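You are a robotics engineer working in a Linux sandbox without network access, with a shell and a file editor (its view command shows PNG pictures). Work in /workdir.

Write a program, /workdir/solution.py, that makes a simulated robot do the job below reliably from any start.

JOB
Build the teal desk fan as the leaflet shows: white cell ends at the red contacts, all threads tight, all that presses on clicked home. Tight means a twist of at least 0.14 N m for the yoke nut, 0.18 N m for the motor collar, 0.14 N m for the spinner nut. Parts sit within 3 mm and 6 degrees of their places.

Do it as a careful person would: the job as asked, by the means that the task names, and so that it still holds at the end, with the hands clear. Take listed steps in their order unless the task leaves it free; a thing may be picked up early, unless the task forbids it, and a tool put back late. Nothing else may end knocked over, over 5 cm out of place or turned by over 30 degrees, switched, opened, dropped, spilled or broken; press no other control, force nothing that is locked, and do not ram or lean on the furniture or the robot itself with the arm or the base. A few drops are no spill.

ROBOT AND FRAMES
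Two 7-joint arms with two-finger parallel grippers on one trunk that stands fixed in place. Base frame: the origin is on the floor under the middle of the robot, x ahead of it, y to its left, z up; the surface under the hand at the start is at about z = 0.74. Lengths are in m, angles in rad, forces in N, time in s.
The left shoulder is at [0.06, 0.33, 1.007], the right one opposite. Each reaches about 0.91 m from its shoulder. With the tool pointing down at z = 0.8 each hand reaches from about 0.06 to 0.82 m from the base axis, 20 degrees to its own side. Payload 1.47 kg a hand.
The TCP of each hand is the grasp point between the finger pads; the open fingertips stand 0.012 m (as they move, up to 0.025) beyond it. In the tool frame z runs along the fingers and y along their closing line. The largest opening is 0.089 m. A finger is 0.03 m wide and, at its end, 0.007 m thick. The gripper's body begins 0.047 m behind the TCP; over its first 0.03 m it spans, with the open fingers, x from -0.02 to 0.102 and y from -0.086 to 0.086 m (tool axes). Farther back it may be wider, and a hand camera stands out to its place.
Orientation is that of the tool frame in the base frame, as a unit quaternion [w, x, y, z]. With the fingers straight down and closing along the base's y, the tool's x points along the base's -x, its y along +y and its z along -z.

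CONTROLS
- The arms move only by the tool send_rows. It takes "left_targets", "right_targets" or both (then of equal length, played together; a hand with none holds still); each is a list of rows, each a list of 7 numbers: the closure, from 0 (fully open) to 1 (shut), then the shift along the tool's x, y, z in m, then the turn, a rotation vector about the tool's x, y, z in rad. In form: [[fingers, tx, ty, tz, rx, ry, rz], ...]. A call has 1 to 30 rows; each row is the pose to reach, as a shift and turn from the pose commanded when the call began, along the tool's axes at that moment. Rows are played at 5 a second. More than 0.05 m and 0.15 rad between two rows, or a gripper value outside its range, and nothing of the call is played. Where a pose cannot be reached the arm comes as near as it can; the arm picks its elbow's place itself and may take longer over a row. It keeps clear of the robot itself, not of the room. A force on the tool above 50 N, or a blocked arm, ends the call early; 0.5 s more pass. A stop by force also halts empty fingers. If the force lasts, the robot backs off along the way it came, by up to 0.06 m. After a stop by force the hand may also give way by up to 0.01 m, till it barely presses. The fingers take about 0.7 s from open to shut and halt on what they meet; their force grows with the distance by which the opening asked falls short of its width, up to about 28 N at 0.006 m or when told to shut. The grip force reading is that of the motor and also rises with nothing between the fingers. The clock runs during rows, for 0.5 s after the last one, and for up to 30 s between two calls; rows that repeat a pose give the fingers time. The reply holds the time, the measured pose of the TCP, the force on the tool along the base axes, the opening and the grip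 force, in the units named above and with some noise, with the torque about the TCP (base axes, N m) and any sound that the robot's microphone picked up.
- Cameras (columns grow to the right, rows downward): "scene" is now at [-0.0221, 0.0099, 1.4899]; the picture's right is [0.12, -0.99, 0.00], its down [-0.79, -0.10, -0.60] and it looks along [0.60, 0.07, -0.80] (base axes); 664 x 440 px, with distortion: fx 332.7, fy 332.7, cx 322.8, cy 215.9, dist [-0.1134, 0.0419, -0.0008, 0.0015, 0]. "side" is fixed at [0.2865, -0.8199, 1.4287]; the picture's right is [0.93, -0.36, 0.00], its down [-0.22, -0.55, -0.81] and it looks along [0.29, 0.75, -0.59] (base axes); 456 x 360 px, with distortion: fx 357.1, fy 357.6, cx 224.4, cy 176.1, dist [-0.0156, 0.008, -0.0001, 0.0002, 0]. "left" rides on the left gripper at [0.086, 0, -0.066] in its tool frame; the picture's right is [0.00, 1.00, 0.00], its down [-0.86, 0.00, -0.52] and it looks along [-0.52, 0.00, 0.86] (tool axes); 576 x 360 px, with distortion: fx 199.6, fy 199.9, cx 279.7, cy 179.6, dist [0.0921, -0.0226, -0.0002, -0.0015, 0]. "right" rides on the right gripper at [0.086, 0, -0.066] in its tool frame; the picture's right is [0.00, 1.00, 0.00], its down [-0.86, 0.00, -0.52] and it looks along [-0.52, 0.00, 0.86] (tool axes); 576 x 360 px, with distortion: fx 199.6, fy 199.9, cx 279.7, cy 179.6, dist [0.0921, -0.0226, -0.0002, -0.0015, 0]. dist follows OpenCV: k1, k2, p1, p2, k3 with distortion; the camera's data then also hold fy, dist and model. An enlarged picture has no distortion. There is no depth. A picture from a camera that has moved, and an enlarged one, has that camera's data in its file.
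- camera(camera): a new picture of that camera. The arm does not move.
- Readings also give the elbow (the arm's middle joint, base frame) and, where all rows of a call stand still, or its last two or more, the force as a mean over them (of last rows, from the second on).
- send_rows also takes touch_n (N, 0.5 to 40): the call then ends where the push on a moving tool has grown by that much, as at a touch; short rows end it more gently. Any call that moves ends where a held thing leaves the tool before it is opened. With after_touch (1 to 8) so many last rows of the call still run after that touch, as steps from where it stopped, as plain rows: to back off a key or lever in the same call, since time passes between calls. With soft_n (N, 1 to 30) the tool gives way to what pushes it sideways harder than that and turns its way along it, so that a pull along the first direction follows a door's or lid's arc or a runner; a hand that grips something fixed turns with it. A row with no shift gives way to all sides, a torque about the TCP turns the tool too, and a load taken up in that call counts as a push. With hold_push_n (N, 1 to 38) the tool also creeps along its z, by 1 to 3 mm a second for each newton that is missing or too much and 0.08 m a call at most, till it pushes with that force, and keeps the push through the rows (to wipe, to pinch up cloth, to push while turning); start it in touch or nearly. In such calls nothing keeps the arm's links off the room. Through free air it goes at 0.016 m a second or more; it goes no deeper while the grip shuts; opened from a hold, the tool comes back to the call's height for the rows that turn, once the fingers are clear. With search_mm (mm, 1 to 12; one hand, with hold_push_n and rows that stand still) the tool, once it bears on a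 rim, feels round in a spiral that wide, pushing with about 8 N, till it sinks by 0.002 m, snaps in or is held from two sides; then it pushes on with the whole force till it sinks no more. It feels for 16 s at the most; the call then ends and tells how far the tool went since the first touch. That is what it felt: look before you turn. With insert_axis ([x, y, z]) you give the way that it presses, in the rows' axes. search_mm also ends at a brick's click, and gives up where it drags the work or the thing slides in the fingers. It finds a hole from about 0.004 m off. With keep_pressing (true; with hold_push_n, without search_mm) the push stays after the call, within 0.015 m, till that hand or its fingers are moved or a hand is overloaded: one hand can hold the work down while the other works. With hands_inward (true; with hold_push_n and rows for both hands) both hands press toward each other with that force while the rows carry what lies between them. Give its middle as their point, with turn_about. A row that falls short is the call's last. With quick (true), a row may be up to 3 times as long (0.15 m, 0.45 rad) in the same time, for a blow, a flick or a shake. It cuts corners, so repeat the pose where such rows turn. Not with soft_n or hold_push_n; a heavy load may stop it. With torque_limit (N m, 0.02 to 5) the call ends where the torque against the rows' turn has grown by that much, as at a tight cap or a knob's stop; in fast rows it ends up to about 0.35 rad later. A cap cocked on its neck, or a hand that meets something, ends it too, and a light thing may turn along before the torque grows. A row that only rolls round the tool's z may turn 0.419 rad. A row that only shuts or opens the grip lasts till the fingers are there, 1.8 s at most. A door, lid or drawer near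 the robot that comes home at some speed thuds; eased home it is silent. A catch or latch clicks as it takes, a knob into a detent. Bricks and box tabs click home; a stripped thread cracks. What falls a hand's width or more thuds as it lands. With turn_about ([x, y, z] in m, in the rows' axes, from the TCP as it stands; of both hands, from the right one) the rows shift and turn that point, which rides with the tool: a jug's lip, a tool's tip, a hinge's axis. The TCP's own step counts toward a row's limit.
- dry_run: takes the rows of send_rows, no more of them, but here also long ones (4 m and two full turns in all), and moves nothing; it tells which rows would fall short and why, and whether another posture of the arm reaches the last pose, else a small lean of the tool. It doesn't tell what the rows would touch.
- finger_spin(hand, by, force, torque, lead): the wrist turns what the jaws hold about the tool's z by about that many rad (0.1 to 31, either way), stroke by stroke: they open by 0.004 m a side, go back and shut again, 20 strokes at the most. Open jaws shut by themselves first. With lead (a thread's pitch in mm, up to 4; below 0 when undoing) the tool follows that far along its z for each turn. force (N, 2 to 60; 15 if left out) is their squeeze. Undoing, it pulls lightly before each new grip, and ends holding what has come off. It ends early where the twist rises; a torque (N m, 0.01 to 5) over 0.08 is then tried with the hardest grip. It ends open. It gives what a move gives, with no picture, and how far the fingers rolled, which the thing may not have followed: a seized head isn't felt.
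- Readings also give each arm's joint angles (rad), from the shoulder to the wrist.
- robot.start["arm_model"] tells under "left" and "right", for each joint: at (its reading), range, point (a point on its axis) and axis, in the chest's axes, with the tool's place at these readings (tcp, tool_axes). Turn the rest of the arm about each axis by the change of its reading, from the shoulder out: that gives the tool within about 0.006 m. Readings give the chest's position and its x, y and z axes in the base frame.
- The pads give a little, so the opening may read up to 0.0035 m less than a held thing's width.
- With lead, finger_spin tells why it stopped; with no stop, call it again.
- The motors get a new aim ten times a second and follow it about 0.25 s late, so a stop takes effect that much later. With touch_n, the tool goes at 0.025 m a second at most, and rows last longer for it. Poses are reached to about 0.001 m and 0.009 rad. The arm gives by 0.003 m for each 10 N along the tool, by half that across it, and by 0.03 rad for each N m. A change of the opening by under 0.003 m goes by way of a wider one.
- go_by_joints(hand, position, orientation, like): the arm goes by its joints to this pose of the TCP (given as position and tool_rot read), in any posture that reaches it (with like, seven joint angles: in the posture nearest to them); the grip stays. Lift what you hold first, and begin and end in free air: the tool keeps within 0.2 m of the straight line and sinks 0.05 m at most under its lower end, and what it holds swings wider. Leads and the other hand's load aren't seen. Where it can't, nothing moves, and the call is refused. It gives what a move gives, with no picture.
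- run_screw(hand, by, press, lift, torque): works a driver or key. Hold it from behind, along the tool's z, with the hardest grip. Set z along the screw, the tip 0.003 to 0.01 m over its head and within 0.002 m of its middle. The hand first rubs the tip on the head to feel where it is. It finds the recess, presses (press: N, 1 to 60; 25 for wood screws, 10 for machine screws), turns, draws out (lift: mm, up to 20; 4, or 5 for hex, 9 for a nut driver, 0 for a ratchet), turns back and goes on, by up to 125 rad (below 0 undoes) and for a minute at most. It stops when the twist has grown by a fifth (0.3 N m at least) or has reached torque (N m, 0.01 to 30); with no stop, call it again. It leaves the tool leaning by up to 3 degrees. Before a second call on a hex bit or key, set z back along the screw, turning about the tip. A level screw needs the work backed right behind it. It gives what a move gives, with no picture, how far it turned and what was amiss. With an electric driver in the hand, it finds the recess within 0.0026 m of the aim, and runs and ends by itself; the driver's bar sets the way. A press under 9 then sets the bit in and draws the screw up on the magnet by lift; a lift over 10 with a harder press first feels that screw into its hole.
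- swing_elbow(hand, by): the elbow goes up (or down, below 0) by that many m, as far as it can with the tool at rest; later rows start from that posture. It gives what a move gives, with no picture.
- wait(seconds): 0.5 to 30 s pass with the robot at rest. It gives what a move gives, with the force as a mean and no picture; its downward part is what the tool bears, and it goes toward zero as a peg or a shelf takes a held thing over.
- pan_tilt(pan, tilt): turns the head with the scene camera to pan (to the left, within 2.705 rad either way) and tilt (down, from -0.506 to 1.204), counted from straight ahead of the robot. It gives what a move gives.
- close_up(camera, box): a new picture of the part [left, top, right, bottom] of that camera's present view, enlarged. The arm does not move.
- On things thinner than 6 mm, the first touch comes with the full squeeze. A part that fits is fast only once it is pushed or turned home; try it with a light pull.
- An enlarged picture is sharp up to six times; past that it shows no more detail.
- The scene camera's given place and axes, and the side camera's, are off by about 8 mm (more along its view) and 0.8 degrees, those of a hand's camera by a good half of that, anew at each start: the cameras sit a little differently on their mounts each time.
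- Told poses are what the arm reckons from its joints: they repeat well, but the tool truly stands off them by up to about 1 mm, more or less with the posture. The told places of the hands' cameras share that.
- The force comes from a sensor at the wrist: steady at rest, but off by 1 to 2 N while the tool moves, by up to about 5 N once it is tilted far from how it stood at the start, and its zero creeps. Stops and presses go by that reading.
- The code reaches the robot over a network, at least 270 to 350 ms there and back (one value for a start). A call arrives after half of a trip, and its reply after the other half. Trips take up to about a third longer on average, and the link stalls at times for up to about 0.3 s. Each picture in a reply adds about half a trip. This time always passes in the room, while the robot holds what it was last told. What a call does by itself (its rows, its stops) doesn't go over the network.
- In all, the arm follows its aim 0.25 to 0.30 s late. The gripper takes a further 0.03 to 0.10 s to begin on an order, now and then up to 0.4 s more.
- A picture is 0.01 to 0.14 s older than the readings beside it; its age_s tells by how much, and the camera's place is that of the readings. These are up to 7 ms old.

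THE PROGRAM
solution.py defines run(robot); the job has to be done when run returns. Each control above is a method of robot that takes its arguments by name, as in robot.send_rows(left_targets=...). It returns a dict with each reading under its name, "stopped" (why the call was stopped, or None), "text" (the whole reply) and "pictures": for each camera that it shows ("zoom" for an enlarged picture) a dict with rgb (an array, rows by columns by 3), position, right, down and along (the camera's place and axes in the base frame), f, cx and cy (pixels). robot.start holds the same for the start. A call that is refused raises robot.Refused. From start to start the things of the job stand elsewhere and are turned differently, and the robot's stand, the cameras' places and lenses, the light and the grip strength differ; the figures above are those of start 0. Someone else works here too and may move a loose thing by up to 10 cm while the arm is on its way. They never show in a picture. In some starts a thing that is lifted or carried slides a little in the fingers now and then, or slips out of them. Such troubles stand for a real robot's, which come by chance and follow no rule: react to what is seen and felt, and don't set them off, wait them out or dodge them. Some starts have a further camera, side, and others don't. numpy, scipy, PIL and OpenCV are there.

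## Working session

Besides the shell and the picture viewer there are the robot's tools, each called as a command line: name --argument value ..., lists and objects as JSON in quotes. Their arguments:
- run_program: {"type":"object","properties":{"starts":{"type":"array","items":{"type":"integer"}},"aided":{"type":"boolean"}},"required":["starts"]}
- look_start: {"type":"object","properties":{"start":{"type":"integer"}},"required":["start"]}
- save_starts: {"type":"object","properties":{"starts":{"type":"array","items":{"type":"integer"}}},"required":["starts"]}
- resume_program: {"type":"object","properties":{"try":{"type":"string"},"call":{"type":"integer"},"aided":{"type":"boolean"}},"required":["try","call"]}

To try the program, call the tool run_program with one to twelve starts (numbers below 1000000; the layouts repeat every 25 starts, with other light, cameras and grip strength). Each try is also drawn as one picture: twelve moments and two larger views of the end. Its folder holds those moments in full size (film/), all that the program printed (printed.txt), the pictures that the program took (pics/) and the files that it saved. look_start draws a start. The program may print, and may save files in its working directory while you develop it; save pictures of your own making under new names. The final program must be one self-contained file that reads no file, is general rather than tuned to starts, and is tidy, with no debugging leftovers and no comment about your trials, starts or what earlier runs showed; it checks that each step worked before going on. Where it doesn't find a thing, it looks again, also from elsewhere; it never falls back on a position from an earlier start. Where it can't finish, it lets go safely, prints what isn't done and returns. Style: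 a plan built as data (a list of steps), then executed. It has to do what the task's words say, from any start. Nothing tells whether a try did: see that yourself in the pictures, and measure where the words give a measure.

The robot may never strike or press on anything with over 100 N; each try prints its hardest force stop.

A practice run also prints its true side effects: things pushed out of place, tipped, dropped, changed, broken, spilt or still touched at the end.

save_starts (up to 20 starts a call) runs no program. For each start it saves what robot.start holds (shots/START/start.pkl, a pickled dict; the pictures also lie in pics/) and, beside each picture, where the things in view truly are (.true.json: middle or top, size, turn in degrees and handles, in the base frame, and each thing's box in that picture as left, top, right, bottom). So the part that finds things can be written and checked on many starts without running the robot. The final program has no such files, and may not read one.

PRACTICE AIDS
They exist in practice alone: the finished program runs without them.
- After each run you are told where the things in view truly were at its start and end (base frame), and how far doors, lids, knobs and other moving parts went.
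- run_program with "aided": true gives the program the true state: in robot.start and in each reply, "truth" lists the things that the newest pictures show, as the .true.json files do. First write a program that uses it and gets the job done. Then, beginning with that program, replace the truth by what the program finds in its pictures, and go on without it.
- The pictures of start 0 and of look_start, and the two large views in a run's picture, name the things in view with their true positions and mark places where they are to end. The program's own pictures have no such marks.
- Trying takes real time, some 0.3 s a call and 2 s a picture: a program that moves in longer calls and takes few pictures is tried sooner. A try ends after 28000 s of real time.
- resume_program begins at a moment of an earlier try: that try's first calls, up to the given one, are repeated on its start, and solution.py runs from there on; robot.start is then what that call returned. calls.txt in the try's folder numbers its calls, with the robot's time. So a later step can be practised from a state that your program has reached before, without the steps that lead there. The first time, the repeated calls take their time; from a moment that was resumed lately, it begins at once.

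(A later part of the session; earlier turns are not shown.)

```bash
cd /workdir/src; cat picture.py detect.py
```

```text
# --------------------------------------------------------------------------
# Pictures, and fitting shapes to their edges
# --------------------------------------------------------------------------

class Picture:
    """An enlarged picture (which has no distortion) with its camera."""

    def __init__(self, data, correction=np.eye(4), cast=0.0):
        self.rgb = np.asarray(data["rgb"], np.float32)
        self.smooth = cv2.GaussianBlur(self.rgb, (0, 0), 1.0)
        axes = np.array([data["right"], data["down"], data["along"]], float).T
        self.told = pose(data["position"], Rotation.from_matrix(axes).as_rotvec())
        self.camera = self.told @ correction
        self.cast = cast
        self.f, self.centre = float(data["f"]), np.array([data["cx"], data["cy"]], float)
        self.size = np.array(self.rgb.shape[1::-1])
        self.screens = []
        self.taken = np.zeros(self.rgb.shape[:2], np.uint8)
        self.clues, self.cluttered = {}, False

    def view(self, cluttered=False):
        """A copy in which more things can be noted. In a cluttered one, what is sought may lie on them."""
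        view = copy.copy(self)
        view.screens, view.taken, view.clues, view.cluttered = list(self.screens), self.taken.copy(), {}, cluttered
        return view

    def pixels(self, points):
        """Pixels of points given in the camera's frame."""
        return self.f * points[..., :2] / np.maximum(points[..., 2:], 1e-3) + self.centre

    def project(self, points):
        return self.pixels(apply(inv(self.camera), points))

    def shows(self, pixels, margin=0.0):
        return np.all((pixels >= margin) & (pixels <= self.size - 1 - margin), -1)

    def grain(self, point):
        """The size of a pixel at that point."""
        return float(apply(inv(self.camera), point)[2]) / self.f

    def screen(self, shape, T):
        """Notes a known thing, which hides what lies behind it and is nothing else."""
        self.screens.append((shape.solids, inv(T)))
        for solid in shape.solids:
            corners = apply(inv(self.camera) @ T, solid.corners)
            if corners[:, 2].min() > 5 * MM:
                cv2.fillConvexPoly(self.taken, cv2.convexHull(np.rint(self.pixels(corners)).astype(np.int32)), 1)

    def screened(self, points):
        hidden = np.zeros(len(points), bool)
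        for solids, back in self.screens:
            doubt = ~hidden & (sample(self.taken, self.project(points)[None])[0] > 0 if len(points) else False)
            hidden[doubt] = hidden_by(solids, apply(back, points[doubt]), apply(back, self.camera[:3, 3]))
        return hidden


def sample(image, pixels):
    places = pixels.astype(np.float32)
    return cv2.remap(image, places[..., 0], places[..., 1], cv2.INTER_LINEAR, borderMode=cv2.BORDER_REPLICATE)


def mosaic(tiles):
    """Joins enlarged pictures of one camera into one."""
    f = min(tile["f"] for tile in tiles)
    boxes = [(np.array([[0, 0], tile["rgb"].shape[1::-1]]) - [tile["cx"], tile["cy"]]) * f / tile["f"] for tile in tiles]
    low = np.min([box[0] for box in boxes], 0)
    size = tuple(int(x) for x in np.max([box[1] for box in boxes], 0) - low)
    total = np.zeros((size[1], size[0], 4), np.float32)
    for tile, box in zip(tiles, boxes):
        rows, columns = (np.minimum(np.arange(n), np.arange(n)[::-1]) for n in tile["rgb"].shape[:2])
        share = np.outer(np.minimum(rows, 20) + 0.01, np.minimum(columns, 20) + 0.01)[..., None]
        layer = np.concatenate([tile["rgb"] * share, share], 2).astype(np.float32)
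        total += cv2.warpAffine(layer, np.c_[np.eye(2) * f / tile["f"], box[0] - low], size)
    return dict(tiles[0], rgb=total[..., :3] / np.maximum(total[..., 3:], 1e-9), f=f, cx=-low[0], cy=-low[1])


class EdgeView:
    """The edges of a shape that one picture should show, and where it does show them."""

    STEP = 0.5
    NOISE = 2.0

    def __init__(self, shape, picture, to_camera):
        self.picture = picture
        self.grain = max(float(apply(to_camera, shape.middle)[2]), 0.03) / picture.f
        points, ways, out, trust = seen_edges(shape.solids, inv(to_camera)[:3, 3], max(4 * self.grain, 0.5 * MM))
        seen = picture.shows(picture.pixels(apply(to_camera, points)), 4)
        seen[seen] = ~picture.screened(apply(picture.camera @ to_camera, points[seen] + 0.3 * MM * out[seen]))
        self.points, self.ways, self.trust = points[seen], ways[seen], trust[seen]
        self.share = float(self.trust.sum() / max(trust.sum(), 1e-6))

    def steepness(self, to_camera, count):
        """How fast the colour changes across each edge, at count steps to either side."""
        self.at = self.picture.pixels(apply(to_camera, self.points))
        way = self.picture.pixels(apply(to_camera, self.points + 1e-4 * self.ways)) - self.at
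        way /= np.linalg.norm(way, axis=1, keepdims=True) + 1e-12
        self.normals, self.found = way[:, ::-1] * [1, -1], self.at
        if not len(way):
            return np.zeros((0, 2 * count + 1))
        across = self.at[:, None] + np.arange(-count - 1, count + 2)[:, None] * self.STEP * self.normals[:, None]
        profile = sum(sample(self.picture.smooth, across + k * way[:, None]) for k in (-3, -1.5, 0, 1.5, 3)) / 5
        return np.linalg.norm(profile[:, 2:] - profile[:, :-2], axis=2) / (2 * self.STEP)

    def match(self, to_camera, reach):
        """Looks across each edge, up to reach pixels, for the step in colour that belongs to it."""
        count = int(reach / self.STEP) + 1
        slope, offsets = self.steepness(to_camera, count + 1), np.arange(-count, count + 1) * self.STEP
        left, middle, right = slope[:, :-2], slope[:, 1:-1], slope[:, 2:]
        worth = np.where((middle >= left) & (middle > right) & (middle > self.NOISE), np.sqrt(middle), 0)
        best = np.argmax(worth * np.exp(-1.5 * (offsets / reach) ** 2), 1)
        a, b, c, worth = (x[np.arange(len(best)), best] for x in (left, middle, right, worth))
        offset = offsets[best] + self.STEP * np.clip(0.5 * (a - c) / np.minimum(a - 2 * b + c, -1e-6), -1, 1)
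        self.found = self.at + offset[:, None] * self.normals
        self.weight = self.trust * ramp(worth ** 2, self.NOISE, 4 * self.NOISE)

    def misses(self, to_camera):
        return np.sum((self.picture.pixels(apply(to_camera, self.points)) - self.found) * self.normals, 1)

    def support(self, to_camera):
        """How much of the edges the picture shows where they should be."""
        near = np.exp(-0.5 * (self.misses(to_camera) / max(1.0, 0.25 * MM / self.grain)) ** 2)
        return float(np.sum(np.minimum(2 * self.weight, self.trust) * near))


@dataclass
class Fit:
    values: np.ndarray
    doubt: np.ndarray
    agreement: float
    share: float
    views: list
    pose: np.ndarray = None
    score: float = 0.0


def adjust(shape, pictures, placing, spread, reach, start=0.0):
    """Finds the values for which placing(values), the shape's pose in each camera, fits the pictures."""
    free = np.flatnonzero(spread)
    values, stiffness = np.zeros(len(spread)) + start, 1 / np.array(spread, float)[free] ** 2
    for k, fraction in enumerate((1, 0.8, 0.6, 0.45, 0.3, 0.2, 0, 0)):
        places = placing(values)
        if k in (0, 4):
            views = [EdgeView(shape, picture, place) for picture, place in zip(pictures, places)]
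        moved = [placing(values + 1e-6 * np.eye(len(spread))[j]) for j in free]
        normal, pull = np.diag(stiffness), values[free] * stiffness
        for i, view in enumerate(views):
            span = max(2.0, max(fraction * reach, 0.35 * MM) / view.grain)
            view.match(places[i], span)
            miss = view.misses(places[i])
            slopes = np.array([view.misses(other[i]) - miss for other in moved]).T / 1e-6
            weight = 0.3 * view.weight / (miss ** 2 + (span / 3) ** 2)
            normal, pull = normal + slopes.T @ (slopes * weight[:, None]), pull + slopes.T @ (weight * miss)
        values[free] -= np.linalg.solve(normal, pull)
    doubt = np.zeros(len(spread))
    doubt[free] = np.sqrt(np.diag(np.linalg.inv(normal)))
    support = sum(view.support(place) for view, place in zip(views, placing(values)))
    agreement = support / max(sum(view.trust.sum() for view in views), 1e-6)
    return Fit(values, doubt, float(agreement), max(view.share for view in views), views)


def fit(shape, pictures, T, spread, reach, frame=None, start=0.0):
    """Fits a pose, which may shift and turn by about spread along the axes of frame."""
    frame = pose(apply(T, shape.middle)) if frame is None else frame
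    rest, cameras = inv(frame) @ T, [inv(picture.camera) @ frame for picture in pictures]
    result = adjust(shape, pictures, lambda x: [camera @ nudge(x) @ rest for camera in cameras], spread, reach, start)
    result.pose = frame @ nudge(result.values) @ rest
    return result


TRIALS = np.vstack([np.zeros(6), qmc.Halton(6, seed=0).random(4000) * 2 - 1])


def fit_widely(shape, picture, T, spread, frame=None):
    """Tries poses all over three times the spread, and fits the best of them."""
    frame = pose(apply(T, shape.middle)) if frame is None else frame
    rest, camera = inv(frame) @ T, inv(picture.camera) @ frame
    view = EdgeView(shape, picture, camera @ rest)
    sizes = np.array(spread) * (1, 1, 1, *[shape.radius] * 3)
    trials = 3 * TRIALS[:, np.argsort(np.argsort(-sizes))] * spread
    count = int(3 * norm(sizes) / view.grain / view.STEP) + 1
    steep = np.sqrt(np.minimum(view.steepness(camera @ rest, count), 12 * view.NOISE))
    steep = maximum_filter1d(steep, 1 + 2 * int(0.2 * MM / view.grain / view.STEP), axis=1)
    slopes = np.array([view.misses(camera @ nudge(1e-6 * step) @ rest) for step in np.eye(6)]) / 1e-6
    moves = trials @ slopes / view.STEP
    merits = steep[np.arange(len(steep)), np.clip(np.rint(moves).astype(int) + count, 0, 2 * count)] @ view.trust
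    best = fit(shape, [picture], T, spread, 1.5 * MM, frame)
    for _ in range(4):
        k = np.argmax(merits)
        other = fit(shape, [picture], T, spread, MM, frame, trials[k])
        best = other if other.agreement > best.agreement + 0.02 else best
        merits[np.linalg.norm((trials - trials[k]) * (1, 1, 1, *[shape.radius] * 3), axis=1) < 1.5 * MM] = 0
    return best


def on_level(shape, shift=20 * MM, turn=0.3, T=np.eye(4)):
    """The spread of a thing that rests on a level surface."""
    return (shift, shift, 0, 0, 0, turn if shape.period or abs(T[2, 2]) < 0.9 else 0)


# --------------------------------------------------------------------------
# Searching pictures for shapes by their colours and edges
# --------------------------------------------------------------------------

COLOURS = ("mat", "teal", "lime", "light", "grey", "dark", "purple", "orange", "red")
SLANTS = 8
FULL, UNKNOWN = 250, 75


def chroma(rgb):
    logs = np.log(rgb + 8.0)
    return logs[..., 1] - logs[..., 0], logs[..., 2] - logs[..., 1]


def colour_cast(rgb):
    """How much too blue a camera shows the green mat."""
    green, blue = chroma(cv2.GaussianBlur(np.asarray(rgb, np.float32), (0, 0), 1.5))
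    mat = (green > 0.4) & (blue < 0.05)
    return float(np.median((blue + 0.1 * green)[mat])) + 0.085 if mat.sum() > 500 else 0.0


def colour_maps(rgb, cast):
    """How much each pixel looks like each of the colours, in their order."""
    green, blue = chroma(rgb)
    blue -= cast
    value = rgb[..., 1]
    usual = float(np.median(value[green > 0.2])) if np.mean(green > 0.2) > 0.02 else 90.0
    nearby = cv2.resize(cv2.medianBlur(value[::6, ::6].astype(np.uint8), 11), value.shape[::-1])
    neutral = ramp(np.abs(green), 0.3, 0.14) * ramp(np.abs(blue), 0.35, 0.2)
    yield np.maximum(ramp(green, 0.0, 0.15) * ramp(blue + 0.1 * green, 0.04, -0.02), UNKNOWN / FULL)
    yield ramp(green, 0.08, 0.25) * ramp(blue + 0.1 * green, -0.06, -0.01)
    yield ramp(green, 0.0, 0.1) * ramp(blue + 0.25 * green, 0.03, -0.06)
    yield neutral * ramp(value / usual, 0.7, 1.25)
    yield neutral
    yield neutral * ramp(value / np.maximum(usual, nearby), 2.0, 1.1)
    yield ramp(blue - green, 0.15, 0.45) * ramp(blue, 0.05, 0.2)
    yield ramp(blue, -0.2, -0.4) * ramp(green, 0.15, 0.0)
    yield ramp(green, -0.05, -0.3) * ramp(np.abs(blue), 0.35, 0.2)


def edge_maps(rgb):
    """How much each pixel looks like an edge of each slant."""
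    xx = xy = yy = 0
    for channel in cv2.split(rgb):
        root = cv2.GaussianBlur(np.sqrt(np.maximum(channel, 0)), (0, 0), 0.7)
        across, down = (cv2.Sobel(root, cv2.CV_32F, *axis, scale=1 / 8) for axis in ((1, 0), (0, 1)))
        xx, xy, yy = xx + across * across, xy + across * down, yy + down * down
    for k in range(SLANTS):
        s, c = math.sin(k * math.pi / SLANTS), math.cos(k * math.pi / SLANTS)
        square = np.maximum(s * s * xx - 2 * s * c * xy + c * c * yy, 0)
        strength = np.maximum(np.sqrt(square) - np.sqrt(np.maximum(xx + yy - square, 0)), 0) ** 2
        yield cv2.blur(cv2.dilate(strength / (strength + 0.04), np.ones((2, 2))), (2, 2), anchor=(0, 0))


def shrinkage(tolerance, grain):
    return 2 ** (max(0, round(2 * math.log2(tolerance / grain))) / 2)


def clues(picture, shrink):
    """Maps of how much each pixel looks like each colour and each slant of edge, at a coarser size."""
    if shrink not in picture.clues:
        small = cv2.resize(picture.rgb, None, fx=1 / shrink, fy=1 / shrink, interpolation=cv2.INTER_AREA)
        layers = itertools.chain(colour_maps(cv2.GaussianBlur(small, (0, 0), 0.6), picture.cast), edge_maps(small))
        maps = np.array([np.pad(np.uint8(layer * FULL + 0.5), 1, constant_values=UNKNOWN) for layer in layers])
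        picture.clues[shrink] = maps, 0
    maps, known = picture.clues[shrink]
    if picture.cluttered:
        maps[COLOURS.index("mat")] = FULL
    elif known != len(picture.screens):
        taken = np.pad(cv2.resize(picture.taken, (maps.shape[2] - 2, maps.shape[1] - 2), interpolation=cv2.INTER_AREA), 1)
        maps[:, taken > 0] = UNKNOWN
        picture.clues[shrink] = maps, len(picture.screens)
    return maps


@functools.lru_cache(maxsize=4000)
def probes(shape, eye, up, tolerance):
    """Points on and round a shape as seen from an eye, what each should look like, and its weight."""
    eye, rng = shape.middle + np.array(eye), np.random.default_rng(0)
    spacing = max(1.5 * tolerance, shape.radius / 14)
    points, ways, out, trust = seen_edges(shape.solids, eye, spacing)
    rows = [np.c_[points, ways, np.full(len(trust), -1), np.outer(trust / trust.sum(), [1, 0, 0])]]
    patches = {}
    for solid in (solid for solid in shape.solids if solid.colour):
        skin, normals, flank = solid.skin(spacing)
        area = np.sum(normals * (eye - skin), 1) * ~(solid.mirror & (normals @ up < 0.75)) * np.where(flank, 0.6, 1.0)
        colour = "grey" if solid.mirror and norm(eye - shape.middle) < 0.4 else solid.colour
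        patches.setdefault(colour, []).append(np.c_[skin + 0.1 * MM * normals, area][area > 0])
    sight = (points - eye) / np.linalg.norm(points - eye, axis=1, keepdims=True)
    aside = np.cross(ways, sight)
    aside *= (np.sign(np.sum(aside * out, 1)) / (np.linalg.norm(aside, axis=1) + 1e-9))[:, None]
    patches["mat"] = [np.c_[points + (2 * tolerance + MM) * aside + 2 * shape.radius * sight, trust]]
    for colour, patch in patches.items():
        patch = np.vstack(patch)
        patch = patch[rng.permutation(len(patch))[:160]]
        patch = patch[~hidden_by(shape.solids, patch[:, :3], eye)][:60]
        if colour == "mat":
            patch[:, :3] += 2 * shape.radius * (eye - patch[:, :3]) / np.linalg.norm(eye - patch[:, :3], axis=1, keepdims=True)
        weight = patch[:, 3] / max(patch[:, 3].sum(), 1e-9) * len(patch) ** 0.5
        rows.append(np.c_[patch[:, :3], np.tile([0, 0, 0, COLOURS.index(colour)], (len(patch), 1)),
                          np.outer(weight, [0, 0, 1] if colour == "mat" else [0, 1, 0])])
    rows = np.vstack(rows)
    return rows[:, :3], rows[:, 3:6], rows[:, 6].astype(int), rows[:, 7:] / np.maximum(rows[:, 7:].sum(0), 1e-9)


def likeness(shape, picture, T, shifts, tolerance):
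    """For the shape at T and each shift: how well its edges, its colours and the mat round it show."""
    middle, back = apply(T, shape.middle), inv(picture.camera)
    eye = apply(inv(T), picture.camera[:3, 3]) - shape.middle
    distance = 1.3 ** round(math.log(norm(eye), 1.3))
    eye = np.round(eye / norm(eye) * 8) / 8 * distance
    points, ways, layers, weights = probes(shape, tuple(eye), tuple(T[2, :3].round() + 0), tolerance)
    shrink = shrinkage(tolerance, picture.grain(middle))
    maps = clues(picture, shrink)
    points = apply(back @ T, points)
    way = picture.pixels(points + 1e-4 * ways @ (back @ T)[:3, :3].T) - picture.pixels(points)
    slant = np.rint(np.arctan2(way[:, 1], way[:, 0]) / math.pi * SLANTS).astype(int) % SLANTS
    layers = np.where(layers < 0, len(COLOURS) + slant, layers).astype(np.int32)
    shifts = (shifts @ back[:3, :3].T).astype(np.float32)
    x, y, z = (points[:, k].astype(np.float32) + shifts[:, k, None] for k in range(3))
    scale = np.float32(picture.f / shrink) / z
    centre = ((picture.centre + 0.5) / shrink + 1).tolist()
    columns = np.clip(x * scale + centre[0], 0, maps.shape[2] - 1).astype(np.int32)
    rows = np.clip(y * scale + centre[1], 0, maps.shape[1] - 1).astype(np.int32)
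    return np.float32(maps.ravel()[(layers * maps.shape[1] + rows) * maps.shape[2] + columns]) @ np.float32(weights / FULL)


def merit(marks):
    edges, colours, mat = np.moveaxis(marks, -1, 0)
    return (edges + 0.02) ** 0.5 * (colours + 0.02) ** 0.5 * (0.5 + 0.5 * mat)


def coarseness(shape):
    return float(np.clip(shape.radius / 20, 1.25 * MM, 8 * MM))


def search(shape, picture, places, rest=np.eye(4), yaws=None, keep=3, tolerance=None):
    """The likeliest poses of a shape at the given places, best first. rest is how it lies at yaw 0."""
    tolerance = tolerance or coarseness(shape)
    if yaws is None:
        period = shape.period if abs(rest[2, 2]) > 0.99 else 2 * math.pi
        yaws = np.linspace(0, period, max(1, round(period * shape.radius / tolerance / 2.5)), endpoint=False)
    found = []
    tiles = np.round((places[:, :2] - places[:, :2].mean(0)) / 0.16)
    for tile in np.unique(tiles, axis=0):
        batch = places[np.all(tiles == tile, 1)]
        centre = batch.mean(0)
        for yaw in yaws:
            T = flat(*centre, yaw) @ rest
            merits = merit(likeness(shape, picture, T, batch - centre, tolerance))
            for _ in range(keep):
                k = np.argmax(merits)
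                found.append((merits[k], shifted(T, batch[k] - centre)))
                merits[np.linalg.norm(batch - batch[k], axis=1) < 4 * tolerance] = 0
    best = []
    for _, T in sorted(found, key=lambda item: -item[0]):
        near = [other for other in best if norm(apply(T, shape.middle) - apply(other, shape.middle)) < 6 * tolerance]
        apart = [abs(wrap(norm(rotvec(inv(other) @ T)), shape.period or 1e-6)) * shape.radius for other in near]
        if min(apart, default=1.0) > 6 * tolerance and (len(near) < 2 or len(places) == 1):
            best.append(T)
        if len(best) == keep:
            break
    return best


def polish(shape, picture, T):
    """Fits a pose that a search has given, and scores it."""
    tolerance, spread = coarseness(shape), on_level(shape, T=T)
    if picture.grain(T[:3, 3]) < tolerance / 2:
        tolerance = max(tolerance / 2.5, 0.7 * MM)
        turns = np.linspace(-3, 3, 7) * 1.5 * tolerance / shape.radius if spread[5] else [0.0]
        middle = apply(T, shape.middle)
        T = search(shape, picture, grid(middle, 4 * tolerance, tolerance), shifted(T, -middle), turns, 1, tolerance)[0]
    result = fit(shape, [picture], T, spread, 2.5 * tolerance)
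    if shape is DRUM and tilt_of(T) < 0.1:
        poses = search(shape.key, picture, result.pose[None, :3, 3], keep=5, tolerance=tolerance)
        turned = [fit(shape.key, [picture], T, on_level(shape, 0.5 * MM), 2 * tolerance) for T in poses]
        T = max(turned, key=lambda other: other.agreement).pose
        result = fit(shape, [picture], T, spread, tolerance)
    result.score = score(shape, picture, result)
    return result


def score(shape, picture, result):
    tolerance = max(coarseness(shape) / 2.5, 0.7 * MM, picture.grain(result.pose[:3, 3]))
    marks = likeness(shape, picture, result.pose, np.zeros((1, 3)), tolerance)[0]
    return float(merit(np.r_[(marks[0] + result.agreement * result.share ** 0.5) / 2, marks[1:]]))


def promising(shape, picture, places, rest=np.eye(4)):
    """Those places at which the picture shows some edges and enough of the shape's main colour."""
    grain = picture.grain(places.mean(0))
    shrink = shrinkage(coarseness(shape), grain)
    maps = clues(picture, shrink)
    width = 1 + 2 * int(0.8 * shape.radius / grain / shrink)
    pixels = picture.project(places + apply(rest, shape.middle))
    worth = picture.shows(pixels)
    colour = maps[COLOURS.index("dark" if shape is BOARD else shape.solids[0].colour)]
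    for layer in (np.float32(colour) / FULL, (np.float32(maps[len(COLOURS):].max(0)) / FULL) ** 3):
        amount = cv2.blur(layer * (layer > (UNKNOWN + 2) / FULL), (width, width))
        columns, rows = np.clip((pixels + 0.5) / shrink + 1, 0, np.array(amount.shape[::-1]) - 1).astype(int).T
        worth &= amount[rows, columns] > 0.04
    return places[worth]


def sightings(shape, picture, places, rest=np.eye(4), keep=4):
    """Scored fits of a shape at the most likely of the given places, best first."""
    places = promising(shape, picture, places, rest)
    poses = search(shape, picture, places, rest, keep=keep) if len(places) else []
    return sorted((polish(shape, picture, T) for T in poses), key=lambda result: -result.score)


def attitudes(shape):
    """The ways in which a fallen part may be turned about its middle, 0.3 rad apart."""
    def angles(span, scale=1.0):
        return np.linspace(0, span, max(1, round(span * scale / 0.3)), endpoint=False)

    for tilt in np.arange(0, math.pi if shape in TOPPLED else 0.7, 0.3):
        for way, spin in itertools.product(angles(2 * math.pi, math.sin(tilt)), angles(shape.period)):
            T = flat(yaw=way) @ pose(rotvec=(0, tilt, 0)) @ flat(yaw=spin - way) @ pose(-shape.middle)
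            if shape is not CELL or abs(T[2, 1]) < 0.08:
                yield T


def fit_freely(shape, pictures, T, reach):
    """Fits a part's height and slant, too, to pictures taken at different places, and scores the result."""
    spread = (0.01, 0.01, 0.01, 0.0 if shape is CELL else 0.2, 0.2, 0.2 if shape.period else 0.0)
    result = fit(shape, pictures, T, spread, reach, T @ pose(shape.middle))
    result.score = float(np.mean([score(shape, picture, result) for picture in pictures]))
    return result


def search_freely(shape, pictures, places, tolerance, keep=16):
    """Scored fits of a shape that is turned any way, with its middle near one of the places, best first."""
    for picture in pictures:
        places = promising(shape, picture, places, pose(-shape.middle)) if len(places) else places
    found, tiles = [], np.round(places[:, :2] / 0.08)
    for tile, attitude in itertools.product(np.unique(tiles, axis=0), attitudes(shape)):
        batch = places[np.all(tiles == tile, 1)]
        T = shifted(attitude, batch.mean(0))
        merits = np.prod([merit(likeness(shape, picture, T, batch - batch.mean(0), tolerance)) for picture in pictures], 0)
        found.append((merits.max(), batch[np.argmax(merits)], attitude))
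    best = []
    for _, place, attitude in sorted(found, key=lambda item: -item[0]):
        if len(best) < keep and sum(norm(place - other) < shape.radius / 2 for other, _ in best) < keep / 2:
            best.append((place, attitude))
    rough = [fit_freely(shape, pictures, shifted(attitude, place), 2 * tolerance) for place, attitude in best]
    return sorted((fit_freely(shape, pictures, result.pose, 2 * MM) for result in rough), key=lambda result: -result.score)
```

```bash
cd /workdir/src; cat arm.py parts.py geom.py
```

```text
# --------------------------------------------------------------------------
# The arms: kinematics, the hand's bulk, moves and cameras
# --------------------------------------------------------------------------

OPEN = 0.0889
DOWN = np.diag([1.0, -1.0, -1.0, 1.0])
UPPER_ARM, FOREARM, WRIST = (0.0525, 0.293), (-0.0775, 0.3425), (-0.076, 0.2469)
STRETCH = 0.6465
ROLL_LIMIT = 2.9


class Trouble(Exception):
    """Something did not go as planned; the step is looked at afresh."""


def fingertip(gap):
    """How far the fingertips stand beyond the TCP."""
    return math.sqrt(0.055 ** 2 - (0.035465 - (OPEN - gap) / 2) ** 2) - 0.030039


def tool_down(x, y, z, yaw=0.0, lean=0.0):
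    """A tool pose with the camera on the side of yaw, and the fingers leaning that way."""
    return flat(x, y, z, yaw) @ pose(rotvec=(0, -lean, 0)) @ DOWN


def heading_of(T):
    """The side on which a tool's camera is."""
    return math.atan2(T[0, 1], -T[1, 1])


def lean_of(T):
    return math.atan2(T[2, 0], -T[2, 2])


def backed(T, distance):
    return T @ pose((0, 0, -distance))


@functools.lru_cache(maxsize=None)
def hand_boxes(gap):
    """Lowest and highest corners of boxes that hold the half of the hand on the tool's +y side."""
    pad, tip = gap / 2 / MM, fingertip(gap) / MM
    fingers = [(-15.5, pad, tip - deep, 15.5, pad + thick, tip - shallow)
               for shallow, deep, thick in ((0, 6, 8), (6, 14, 11), (14, 26, 16), (26, 40, 23), (40, 75, 36))]
    body = [(-20, 0, -80, 20, pad + 41, -47), (-40, 0, -160, 40, 60, -77), (-62, 0, -125, 0, 24, -74),
            (60, 0, -95, 106, 26, -47), (0, 0, -160, 112, 28, -80), (-48, 0, -260, 48, 48, -150)]
    return np.array(fingers + body).reshape(-1, 2, 3) * MM


def hand_corners(T, gap):
    corners = np.array([box[pick, [0, 1, 2]] for box in hand_boxes(round(gap, 3))
                        for pick in itertools.product((0, 1), repeat=3)])
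    return apply(T, np.vstack([corners, corners * [1, -1, 1]]))


def box_distance(boxes, points):
    """For each point its distance from the nearest box; below 0 inside."""
    x, y, z = (np.maximum(boxes[:, 0, k, None] - points[:, k], points[:, k] - boxes[:, 1, k, None]) for k in range(3))
    outside = np.sqrt(sum(np.maximum(beyond, 0) ** 2 for beyond in (x, y, z)))
    return (outside + np.minimum(np.maximum(np.maximum(x, y), z), 0)).min(0)


@functools.lru_cache(maxsize=None)
def fingers_shape(gap):
    """The fingers as the hand's camera sees them."""
    return Shape(360, *(Solid(oblong(32, (high[1] - low[1]) / MM, 0, k * (high[1] + low[1]) / 2 / MM),
                              low[2] / MM, high[2] / MM) for low, high in hand_boxes(gap)[:5] for k in BOTH))


class Camera:
    """One of the robot's cameras, with what has been learnt about how it sits."""

    def __init__(self, robot, name):
        self.robot, self.name = robot, name
        self.lens = robot.start["pictures"][name]
        self.cast = colour_cast(self.lens["rgb"])
        self.place = Picture(self.lens).told
        self.correction = np.eye(4)
        self.size = np.array(self.lens["rgb"].shape[1::-1])

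    def box(self, points):
        """The part of the present view that holds the points."""
        local = apply(inv(self.place @ self.correction), points)
        xy = np.clip(local[:, :2] / np.maximum(local[:, 2:], 0.01), -1.5, 1.5)
        square = np.sum(xy ** 2, 1, keepdims=True)
        k1, k2 = self.lens.get("dist", (0, 0))[:2]
        pixels = self.lens["f"] * xy * (1 + k1 * square + k2 * square ** 2) + [self.lens["cx"], self.lens["cy"]]
        half = np.clip(np.ptp(np.clip(pixels, 0, self.size), axis=0) / 2, self.size / 12, self.size / 2)
        middle = np.clip((np.clip(pixels, 0, self.size).min(0) + np.clip(pixels, 0, self.size).max(0)) / 2,
                         half, self.size - half)
        return [int(x) for x in (*(middle - half), *(middle + half))]

    def enlarge(self, points=None):
        box = [0, 0, *map(int, self.size)] if points is None else self.box(points)
        return self.robot.close_up(camera=self.name, box=box)["pictures"]["zoom"]

    def photo(self, points=None):
        picture = Picture(self.enlarge(points), self.correction, self.cast)
        self.place = picture.told
        return picture


class Arm:
    """An arm that is kept with its elbow up, and what its hand holds."""

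    def __init__(self, robot, side):
        self.robot, self.side = robot, side
        self.sign = 1 if side == "left" else -1
        self.shoulder = np.array([0.06, 0.33 * self.sign, 1.007])
        self.rest = tool_down(0.27, 0.33 * self.sign, 1.22)
        self.camera = Camera(robot, side)
        self.mount, self.sounds = np.eye(4), []
        place = self.camera.place
        self.note(robot.start)
        self.mount = inv(self.pose) @ place
        self.aim, self.closure = self.pose, 0.0
        self.calibrated = False
        self.held, self.hold, self.width = None, None, 0.0
        self.free_force, self.free_torque = self.force, self.torque

    def tare(self):
        """Notes what the wrist reads in free air, and starts to listen afresh."""
        self.free_force, self.free_torque, self.sounds = self.force, self.torque, []

    @property
    def push(self):
        """How hard the tool presses down."""
        return self.force[2] - self.free_force[2]

    @property
    def twist(self):
        """How hard the tool twists clockwise, seen from above."""
        return self.torque[2] - self.free_torque[2]

    @property
    def clicked(self):
        return self.sounds[-1:] == ["snap"]

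    @property
    def eased(self):
        """The aim that takes the push off the tool."""
        return raised(self.aim, (self.pose - self.aim)[2, 3])

    def solve(self, T):
        """The joint angles for a tool pose, or None if it is out of comfortable reach."""
        upper, fore = math.hypot(*UPPER_ARM), math.hypot(*FOREARM)
        z, tcp = T[:3, 2], T[:3, 3] - self.shoulder
        front = np.cross(z, np.cross(UP, tcp))
        forward = front = front / norm(front)
        for _ in range(12):
            wrist = tcp - WRIST[1] * z + WRIST[0] * forward
            span = min(norm(wrist), STRETCH)
            if not 0.16 < norm(wrist) < STRETCH + 0.03 or norm(wrist[:2]) < 0.07:
                return None
            azimuth, lean = math.atan2(wrist[1], wrist[0]), math.atan2(norm(wrist[:2]), wrist[2])
            q2 = lean - math.acos((upper ** 2 + span ** 2 - fore ** 2) / (2 * upper * span)) - math.atan2(*UPPER_ARM)
            q24 = lean + math.acos((fore ** 2 + span ** 2 - upper ** 2) / (2 * fore * span)) - math.atan2(*FOREARM)
            along = np.array([math.cos(azimuth) * math.sin(q24), math.sin(azimuth) * math.sin(q24), math.cos(q24)])
            before, forward = forward, along - (along @ z) * z + 1e-3 * math.copysign(1, along @ front) * front
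            forward = forward / math.copysign(norm(forward), forward @ front)
            if norm(forward - before) < 2e-3:
                break
        else:
            return None
        hinge, across = np.cross(forward, z), np.array([-math.sin(azimuth), math.cos(azimuth), 0])
        q5 = math.atan2(np.cross(across, hinge) @ along, across @ hinge)
        q6 = math.atan2(along @ forward, along @ z)
        q7 = math.atan2(-T[:3, 1] @ forward, T[:3, 0] @ forward)
        if span == STRETCH or abs(q7) > ROLL_LIMIT or q24 - q2 > 3.1 or q6 < -1.5 or abs(q2) > 1.9:
            return None
        return np.array([azimuth, q2, 0, q24 - q2, q5, q6, q7]) * [-self.sign, 1, 1, 1, -self.sign, 1, -self.sign]

    def links(self, joints):
        """The tool pose for joint angles, and the places of the elbow and the wrist."""
        rolls = [flat(yaw=-self.sign * angle) for angle in joints[::2]]
        bends = [pose(rotvec=(0, angle, 0)) for angle in joints[1::2]]
        upper, fore, hand = (pose((ahead, 0, up)) for ahead, up in (UPPER_ARM, FOREARM, WRIST))
        elbow = pose(self.shoulder) @ rolls[0] @ bends[0] @ rolls[1] @ upper
        wrist = elbow @ bends[1] @ fore
        return wrist @ rolls[2] @ bends[2] @ hand @ rolls[3] @ flat(yaw=math.pi), elbow[:3, 3], wrist[:3, 3]

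    def note(self, reply):
        w, *xyz = reply[self.side + "_tool_rot"]
        self.pose = pose(reply[self.side + "_position"], Rotation.from_quat([*xyz, w]).as_rotvec())
        self.camera.place = self.pose @ self.mount
        self.gap = reply[self.side + "_finger_gap"]
        self.force = np.array(reply[self.side + "_wrist_force"])
        self.torque = np.array(reply[self.side + "_wrist_torque"])
        self.joints = np.array(reply[self.side + "_joint angles"])
        for line in reply.get("text", "").splitlines():
            if line.startswith("heard"):
                self.sounds += re.findall("snap|pop|crack", line)
        return reply

    def follow(self, *legs, step=0.045, roll=0.4, **options):
        """Moves in straight lines. A leg is a tool pose, or an opening of the fingers."""
        rows, last = [], np.zeros(6)
        for leg in legs:
            if np.isscalar(leg):
                self.closure = float(np.clip(1 - leg / OPEN, 0, 1))
                rows.append([self.closure, *last])
                continue
            goal = twist(inv(self.aim) @ leg)
            turn = roll if norm((goal - last)[:5]) < 1e-6 else min(roll, 0.14)
            count = math.ceil(max(norm((goal - last)[:3]) / step, norm((goal - last)[3:]) / turn, 1) - 1e-6)
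            rows += [[self.closure, *(last + (goal - last) * (k + 1) / count)] for k in range(count)]
            last = goal
        rows = np.array(rows, float)
        reply = self.note(self.robot.send_rows(**{self.side + "_targets": rows.tolist()}, **options))
        reached = twist(inv(self.aim) @ self.pose)
        if reply["stopped"]:
            way = np.linspace(np.vstack([np.zeros(6), rows[:-1, 1:]]), rows[:, 1:], 50).reshape(-1, 6)
            last = way[np.argmin(np.linalg.norm((way - reached) * (1, 1, 1, 0.05, 0.05, 0.05), axis=1))]
        self.aim = self.aim @ nudge(last)
        return reply

    def swing(self, T):
        """Goes to a tool pose by the joints, or in rows along the same way where the robot declines that."""
        x, y, z, w = Rotation.from_matrix(T[:3, :3]).as_quat()
        joints = self.solve(T)
        try:
            reply = self.note(self.robot.go_by_joints(
                hand=self.side, position=T[:3, 3].tolist(), orientation=[float(v) for v in (w, x, y, z)],
                like=joints.tolist()))
        except self.robot.Refused:
            trace("REFUSED", self.joints, joints)
            way = np.linspace(self.joints, joints, int(np.abs(joints - self.joints).max() / 0.3) + 2)
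            for stop in [self.links(q)[0] for q in way[1:-1]] + [T]:
                reply = self.follow(stop)
                if reply["stopped"]:
                    break
            return reply
        self.aim = self.pose if reply["stopped"] else T
        return reply

    def photo(self, points=None):
        picture = self.camera.photo(points)
        self.pose = picture.told @ inv(self.mount)
        picture.screen(fingers_shape(round(self.gap + 2 * MM, 3)), self.pose)
        return picture


# --------------------------------------------------------------------------
# The things on the bench (mm; the origin is the middle of the underside)
# --------------------------------------------------------------------------

BOTH = (-1, 1)
CELL_ROWS = (-4, 30)
ALONG_X = pose((0, 0, 9.2 * MM), (0, math.pi / 2, 0))
FAINT = dict(top=0.3, side=0.0, foot=0.0)
BLANK = dict(top=0.0, side=0.0, foot=0.0)

BASE = Shape(
    360,
    Solid(oblong(137.5, 127.5), 0, 4.5, "teal", top=0.3, side=0.7, foot=0.6),
    Solid(oblong(132.5, 122.5, corner=5), 4.5, 12.6, "teal", [oblong(128.4, 118.4, corner=3)], top=0.5, side=0, foot=0),
    *(Solid(oblong(52, 8, 0, y), 4, 7.6, "dark") for y in CELL_ROWS),
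    *(Solid(oblong(4.2, 16, 34.95 * k, y), 4, 20.75, "red" if k > 0 else "dark") for y in CELL_ROWS for k in BOTH),
    *(Solid(oblong(5.8, 2.8, 22 * i, y + 11.1 * k), 4, 17.2, "dark") for y in CELL_ROWS for i in BOTH for k in BOTH),
    *(Solid(oblong(17.5, 69.7, 52 * k, 14), 4, 10.5, "teal", [oblong(15.5, 67.5, 52 * k, 14)], **FAINT) for k in BOTH),
    *(Solid(oblong(3.6, 28, 40.5 * k, -42), 4, 11.8, "teal", **FAINT) for k in BOTH))

WEIGHT = Shape(180, Solid(oblong(12.1, 64), 0, 19.9, "light", mirror=True, side=0.4, foot=0.3, fillet=0.8))

CELL = Shape(
    360,
    Solid(disc(18.5), -32.3, 24.5, "purple", top=0.5, foot=1.0, frame=ALONG_X),
    Solid(disc(18.5), 24.5, 31.6, "light", foot=0.5, fillet=0.2, frame=ALONG_X),
    Solid(disc(8), 31.6, 33, frame=ALONG_X, **BLANK))

BOARD = Shape(
    180,
    Solid(oblong(75.8, 24), 0, 2.4, "lime", side=0, foot=0.1),
    Solid(oblong(13.7, 21.2), 2.4, 11.5, "dark", foot=0.5),
    *(Solid(oblong(11.9, 12, 22 * k), 2.4, 9.6, "light", mirror=True, side=0.2, foot=0.1) for k in BOTH),
    *(Solid(disc(5.9, 22 * k), 9.6, 36, "light", mirror=True, side=0.4) for k in BOTH))

SHELL = Shape(
    360,
    Solid(oblong(136.6, 126.2, corner=5.7), 0, 27.25, "teal", side=0.5, fillet=2.0),
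    *(Solid(disc(8.75, 22 * k, -42), 27.25, 27.3, "dark", top=3.0, side=0, foot=0) for k in BOTH),
    Solid(oblong(18, 18, 0, 14), 27.3, 31.5, "teal", top=0.7, side=0.5, foot=0.5),
    Solid(disc(8, 0, 14), 32.7, 48.3, "grey", top=0.3, side=1.5),
    Solid(disc(6, 0, 14), 48.3, 49.7, top=0.7, side=0, foot=0))

KNOB = Shape(0, Solid(disc(20.4), 0, 13.7, "light", side=0.4, fillet=0.8))

YOKE = Shape(
    180,
    Solid(oblong(144, 26), 0, 5.6, "light", [oblong(18.8, 18.8)], side=0.3),
    *(Solid(oblong(8, 26, 76 * k), 0, 94.3, "light", top=0.2) for k in BOTH),
    *(Solid(oblong(8, 7.67, 76 * k, 9.165 * i), 94.3, 109, "light", top=0.3, foot=0) for k in BOTH for i in BOTH),
    *(Solid(oblong(8, 5.7, 76 * k, 10.15 * i), 109, 111, "light", side=0, foot=0) for k in BOTH for i in BOTH))

NUT = Shape(0, Solid(disc(30.2), 4, 16.2, "dark", [disc(8.65)], side=0.4),
            Solid(disc(22), 0, 4, "dark", [disc(8.65)], **FAINT))

DRUM = Shape(
    180,
    Solid(disc(130.4), 0, 51.8, "teal", [disc(125.1)], side=0.5),
    Solid(disc(38), 0, 19.9, "teal", [disc(32.1)], side=0.3, foot=0),
    *(Solid(oblong(3, 16, 12.8 * k), 3, 19.9, "teal", top=0.7, side=0, foot=0) for k in BOTH),
    *(Solid(oblong(6.5, 18.2, 68.25 * k), 25, 39, "teal", top=1.5, side=0.5) for k in BOTH),
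    *(Solid(oblong(8.6, 9.9, 75.8 * k), 29.2, 38.7, "teal", top=3.0, side=1.5, foot=1.0) for k in BOTH))

CLIP = Shape(180, Solid(oblong(14.6, 30.8), 0, 6, "dark", top=0.6, side=0.6, foot=1.0),
             Solid(oblong(11.3, 30.3), 6, 13.3, "dark", side=0.6, foot=0))

MOTOR = Shape(
    180,
    Solid(disc(28.1, flats=22), 0, 21.7, "light", mirror=True, side=0.3, foot=0.2, fillet=0.2),
    Solid(disc(11.9), 21.7, 27, "orange", side=0.7, foot=0.7),
    Solid(disc(5.9), 27, 53.7, "grey", top=0.4, side=0.6, mirror=True))

COLLAR = Shape(0, Solid(disc(46.3), 12, 15, "light", [disc(14.8)], side=0, foot=0),
               Solid(disc(46.3), 0, 12, "light", top=0, side=0.3))

BLADE = np.array([(10.6, -7.8, 0.2), (23.4, -14.1, 0.2), (37.7, -18.5, 0.2), (54.1, -17.6, 0.2),
                  (54.3, 17.6, 11.3), (41.2, 7.8, 11.3), (27.7, 3.5, 11.0), (13.0, 1.7, 11.1)])
IMPELLER = Shape(
    72,
    Solid(disc(26), 0, 19, "grey", [disc(6.6)], side=0.3, foot=0),
    *(Sheet(apply(flat_mm(degrees=72 * k), BLADE), "grey", 0.4) for k in range(5)))

SPINNER = Shape(0, Solid(disc(22.4), 0, 10, "orange", top=0.4, side=0.4),
                Solid(disc(19.9), 10, 12.7, "orange", top=0.7, side=0, foot=0))

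GRILLE = Shape(
    0,
    Solid(disc(136.7), 0, 21.9, "light", [disc(125.2)], side=0.5),
    Solid(disc(86.5), 19, 21.9, "light", [disc(82.1)], **FAINT),
    Solid(disc(42.2), 19, 31.5, "light", [disc(30.6)], side=0.2, foot=0))

CAP = Shape(0, Solid(disc(38.3), 6, 13.2, "light", mirror=True, side=0.3, foot=0.2, fillet=0.8),
            Solid(disc(29), 0, 6, **BLANK))

RACK_FLOOR = 6.2 * MM
RACK = Shape(
    180,
    Solid(oblong(71.5, 63.3), 0, 6.2, "dark", side=0.5, foot=0.5),
    *(Solid(oblong(6, 3, 26 * k, y), 6.2, 15, "dark", **FAINT) for k in BOTH for y in (-28, -6, 6, 28)))

LEAFLET = Shape(360, Solid(oblong(305, 510, 152.5), -3, 0, "light", side=0, foot=0,
                           frame=pose(rotvec=(0, -math.radians(55), 0))))

BENCH = Shape(180, Solid(oblong(845, 1222), -1, 0, "mat", side=0, foot=0))


def grounded(shape, T):
    """How a shape that is turned like T rests over the origin of a level surface."""
    return shifted(T, -np.r_[apply(T, shape.middle)[:2], apply(T, shape.corners)[:, 2].min()])


TOPPLED = {
    WEIGHT: [(0, 90)],
    BOARD: [(108, 0)],
    KNOB: [(90, 0), (180, 0)],
    YOKE: [(90, 0)],
    NUT: [(90, 0), (180, 0)],
    CLIP: [(0, 90), (180, 0)],
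    MOTOR: [(0, 90), (90, 0), (0, 104), (108, 0)],
    COLLAR: [(90, 0), (180, 0)],
    SPINNER: [(90, 0), (180, 0)],
    CAP: [(90, 0), (180, 0)],
}


def rests(shape):
    """The ways in which a shape may come to rest, the upright one first."""
    return [np.eye(4)] + [grounded(shape, pose(rotvec=np.radians([*tip, 0]))) for tip in TOPPLED.get(shape, ())]
"""Builds the teal desk fan of the leaflet with a two-armed robot."""
import copy
import functools
import itertools
import math
import re
from dataclasses import dataclass, replace

import cv2
import numpy as np
from numpy.linalg import inv
from scipy.ndimage import maximum_filter1d
from scipy.optimize import least_squares
from scipy.spatial import cKDTree
from scipy.spatial.transform import Rotation
from scipy.stats import qmc

MM = 0.001
TABLE_Z = 0.74
UP = np.array([0.0, 0.0, 1.0])


# --------------------------------------------------------------------------
# Poses (4 x 4 matrices)
# --------------------------------------------------------------------------

def pose(position=(0, 0, 0), rotvec=(0, 0, 0)):
    T = np.eye(4)
    T[:3, :3] = cv2.Rodrigues(np.array(rotvec, float))[0]
    T[:3, 3] = position
    return T


def flat(x=0.0, y=0.0, z=0.0, yaw=0.0):
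    c, s = math.cos(yaw), math.sin(yaw)
    return np.array([[c, -s, 0, x], [s, c, 0, y], [0, 0, 1, z], [0, 0, 0, 1.0]])


def flat_mm(x=0.0, y=0.0, z=0.0, degrees=0.0):
    return flat(x * MM, y * MM, z * MM, math.radians(degrees))


def apply(T, points):
    return np.asarray(points) @ T[:3, :3].T + T[:3, 3]


def rotvec(T):
    return Rotation.from_matrix(T[:3, :3]).as_rotvec()


def twist(T):
    return np.r_[T[:3, 3], rotvec(T)]


def nudge(six):
    return pose(six[:3], six[3:])


def yaw_of(T):
    return math.atan2(T[1, 0], T[0, 0])


def tilt_of(T):
    return math.acos(min(1.0, max(-1.0, T[2, 2])))


def toppled(T):
    return tilt_of(T) > 0.6


def wrap(angle, period=2 * math.pi):
    return (angle + period / 2) % period - period / 2


def norm(v):
    return float(np.linalg.norm(v))


def shifted(T, shift):
    out = T.copy()
    out[:3, 3] += shift
    return out


def raised(T, height):
    return shifted(T, UP * height)


def turned_about(axis, angle, T):
    """The pose T, turned about the upright line through the origin of the pose axis."""
    return flat(*axis[:2, 3], 0, angle) @ flat(*-axis[:2, 3]) @ T


def ramp(x, zero, one):
    return np.clip((x - zero) / (one - zero), 0, 1)


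def grid(centre, radius, step):
    """Places on a level square grid within a circle."""
    count = int(radius / step)
    xy = np.mgrid[-count:count + 1, -count:count + 1].reshape(2, -1).T * step
    xy = xy[np.linalg.norm(xy, axis=1) <= radius + 1e-9]
    return np.c_[xy, np.zeros(len(xy))] + centre
```

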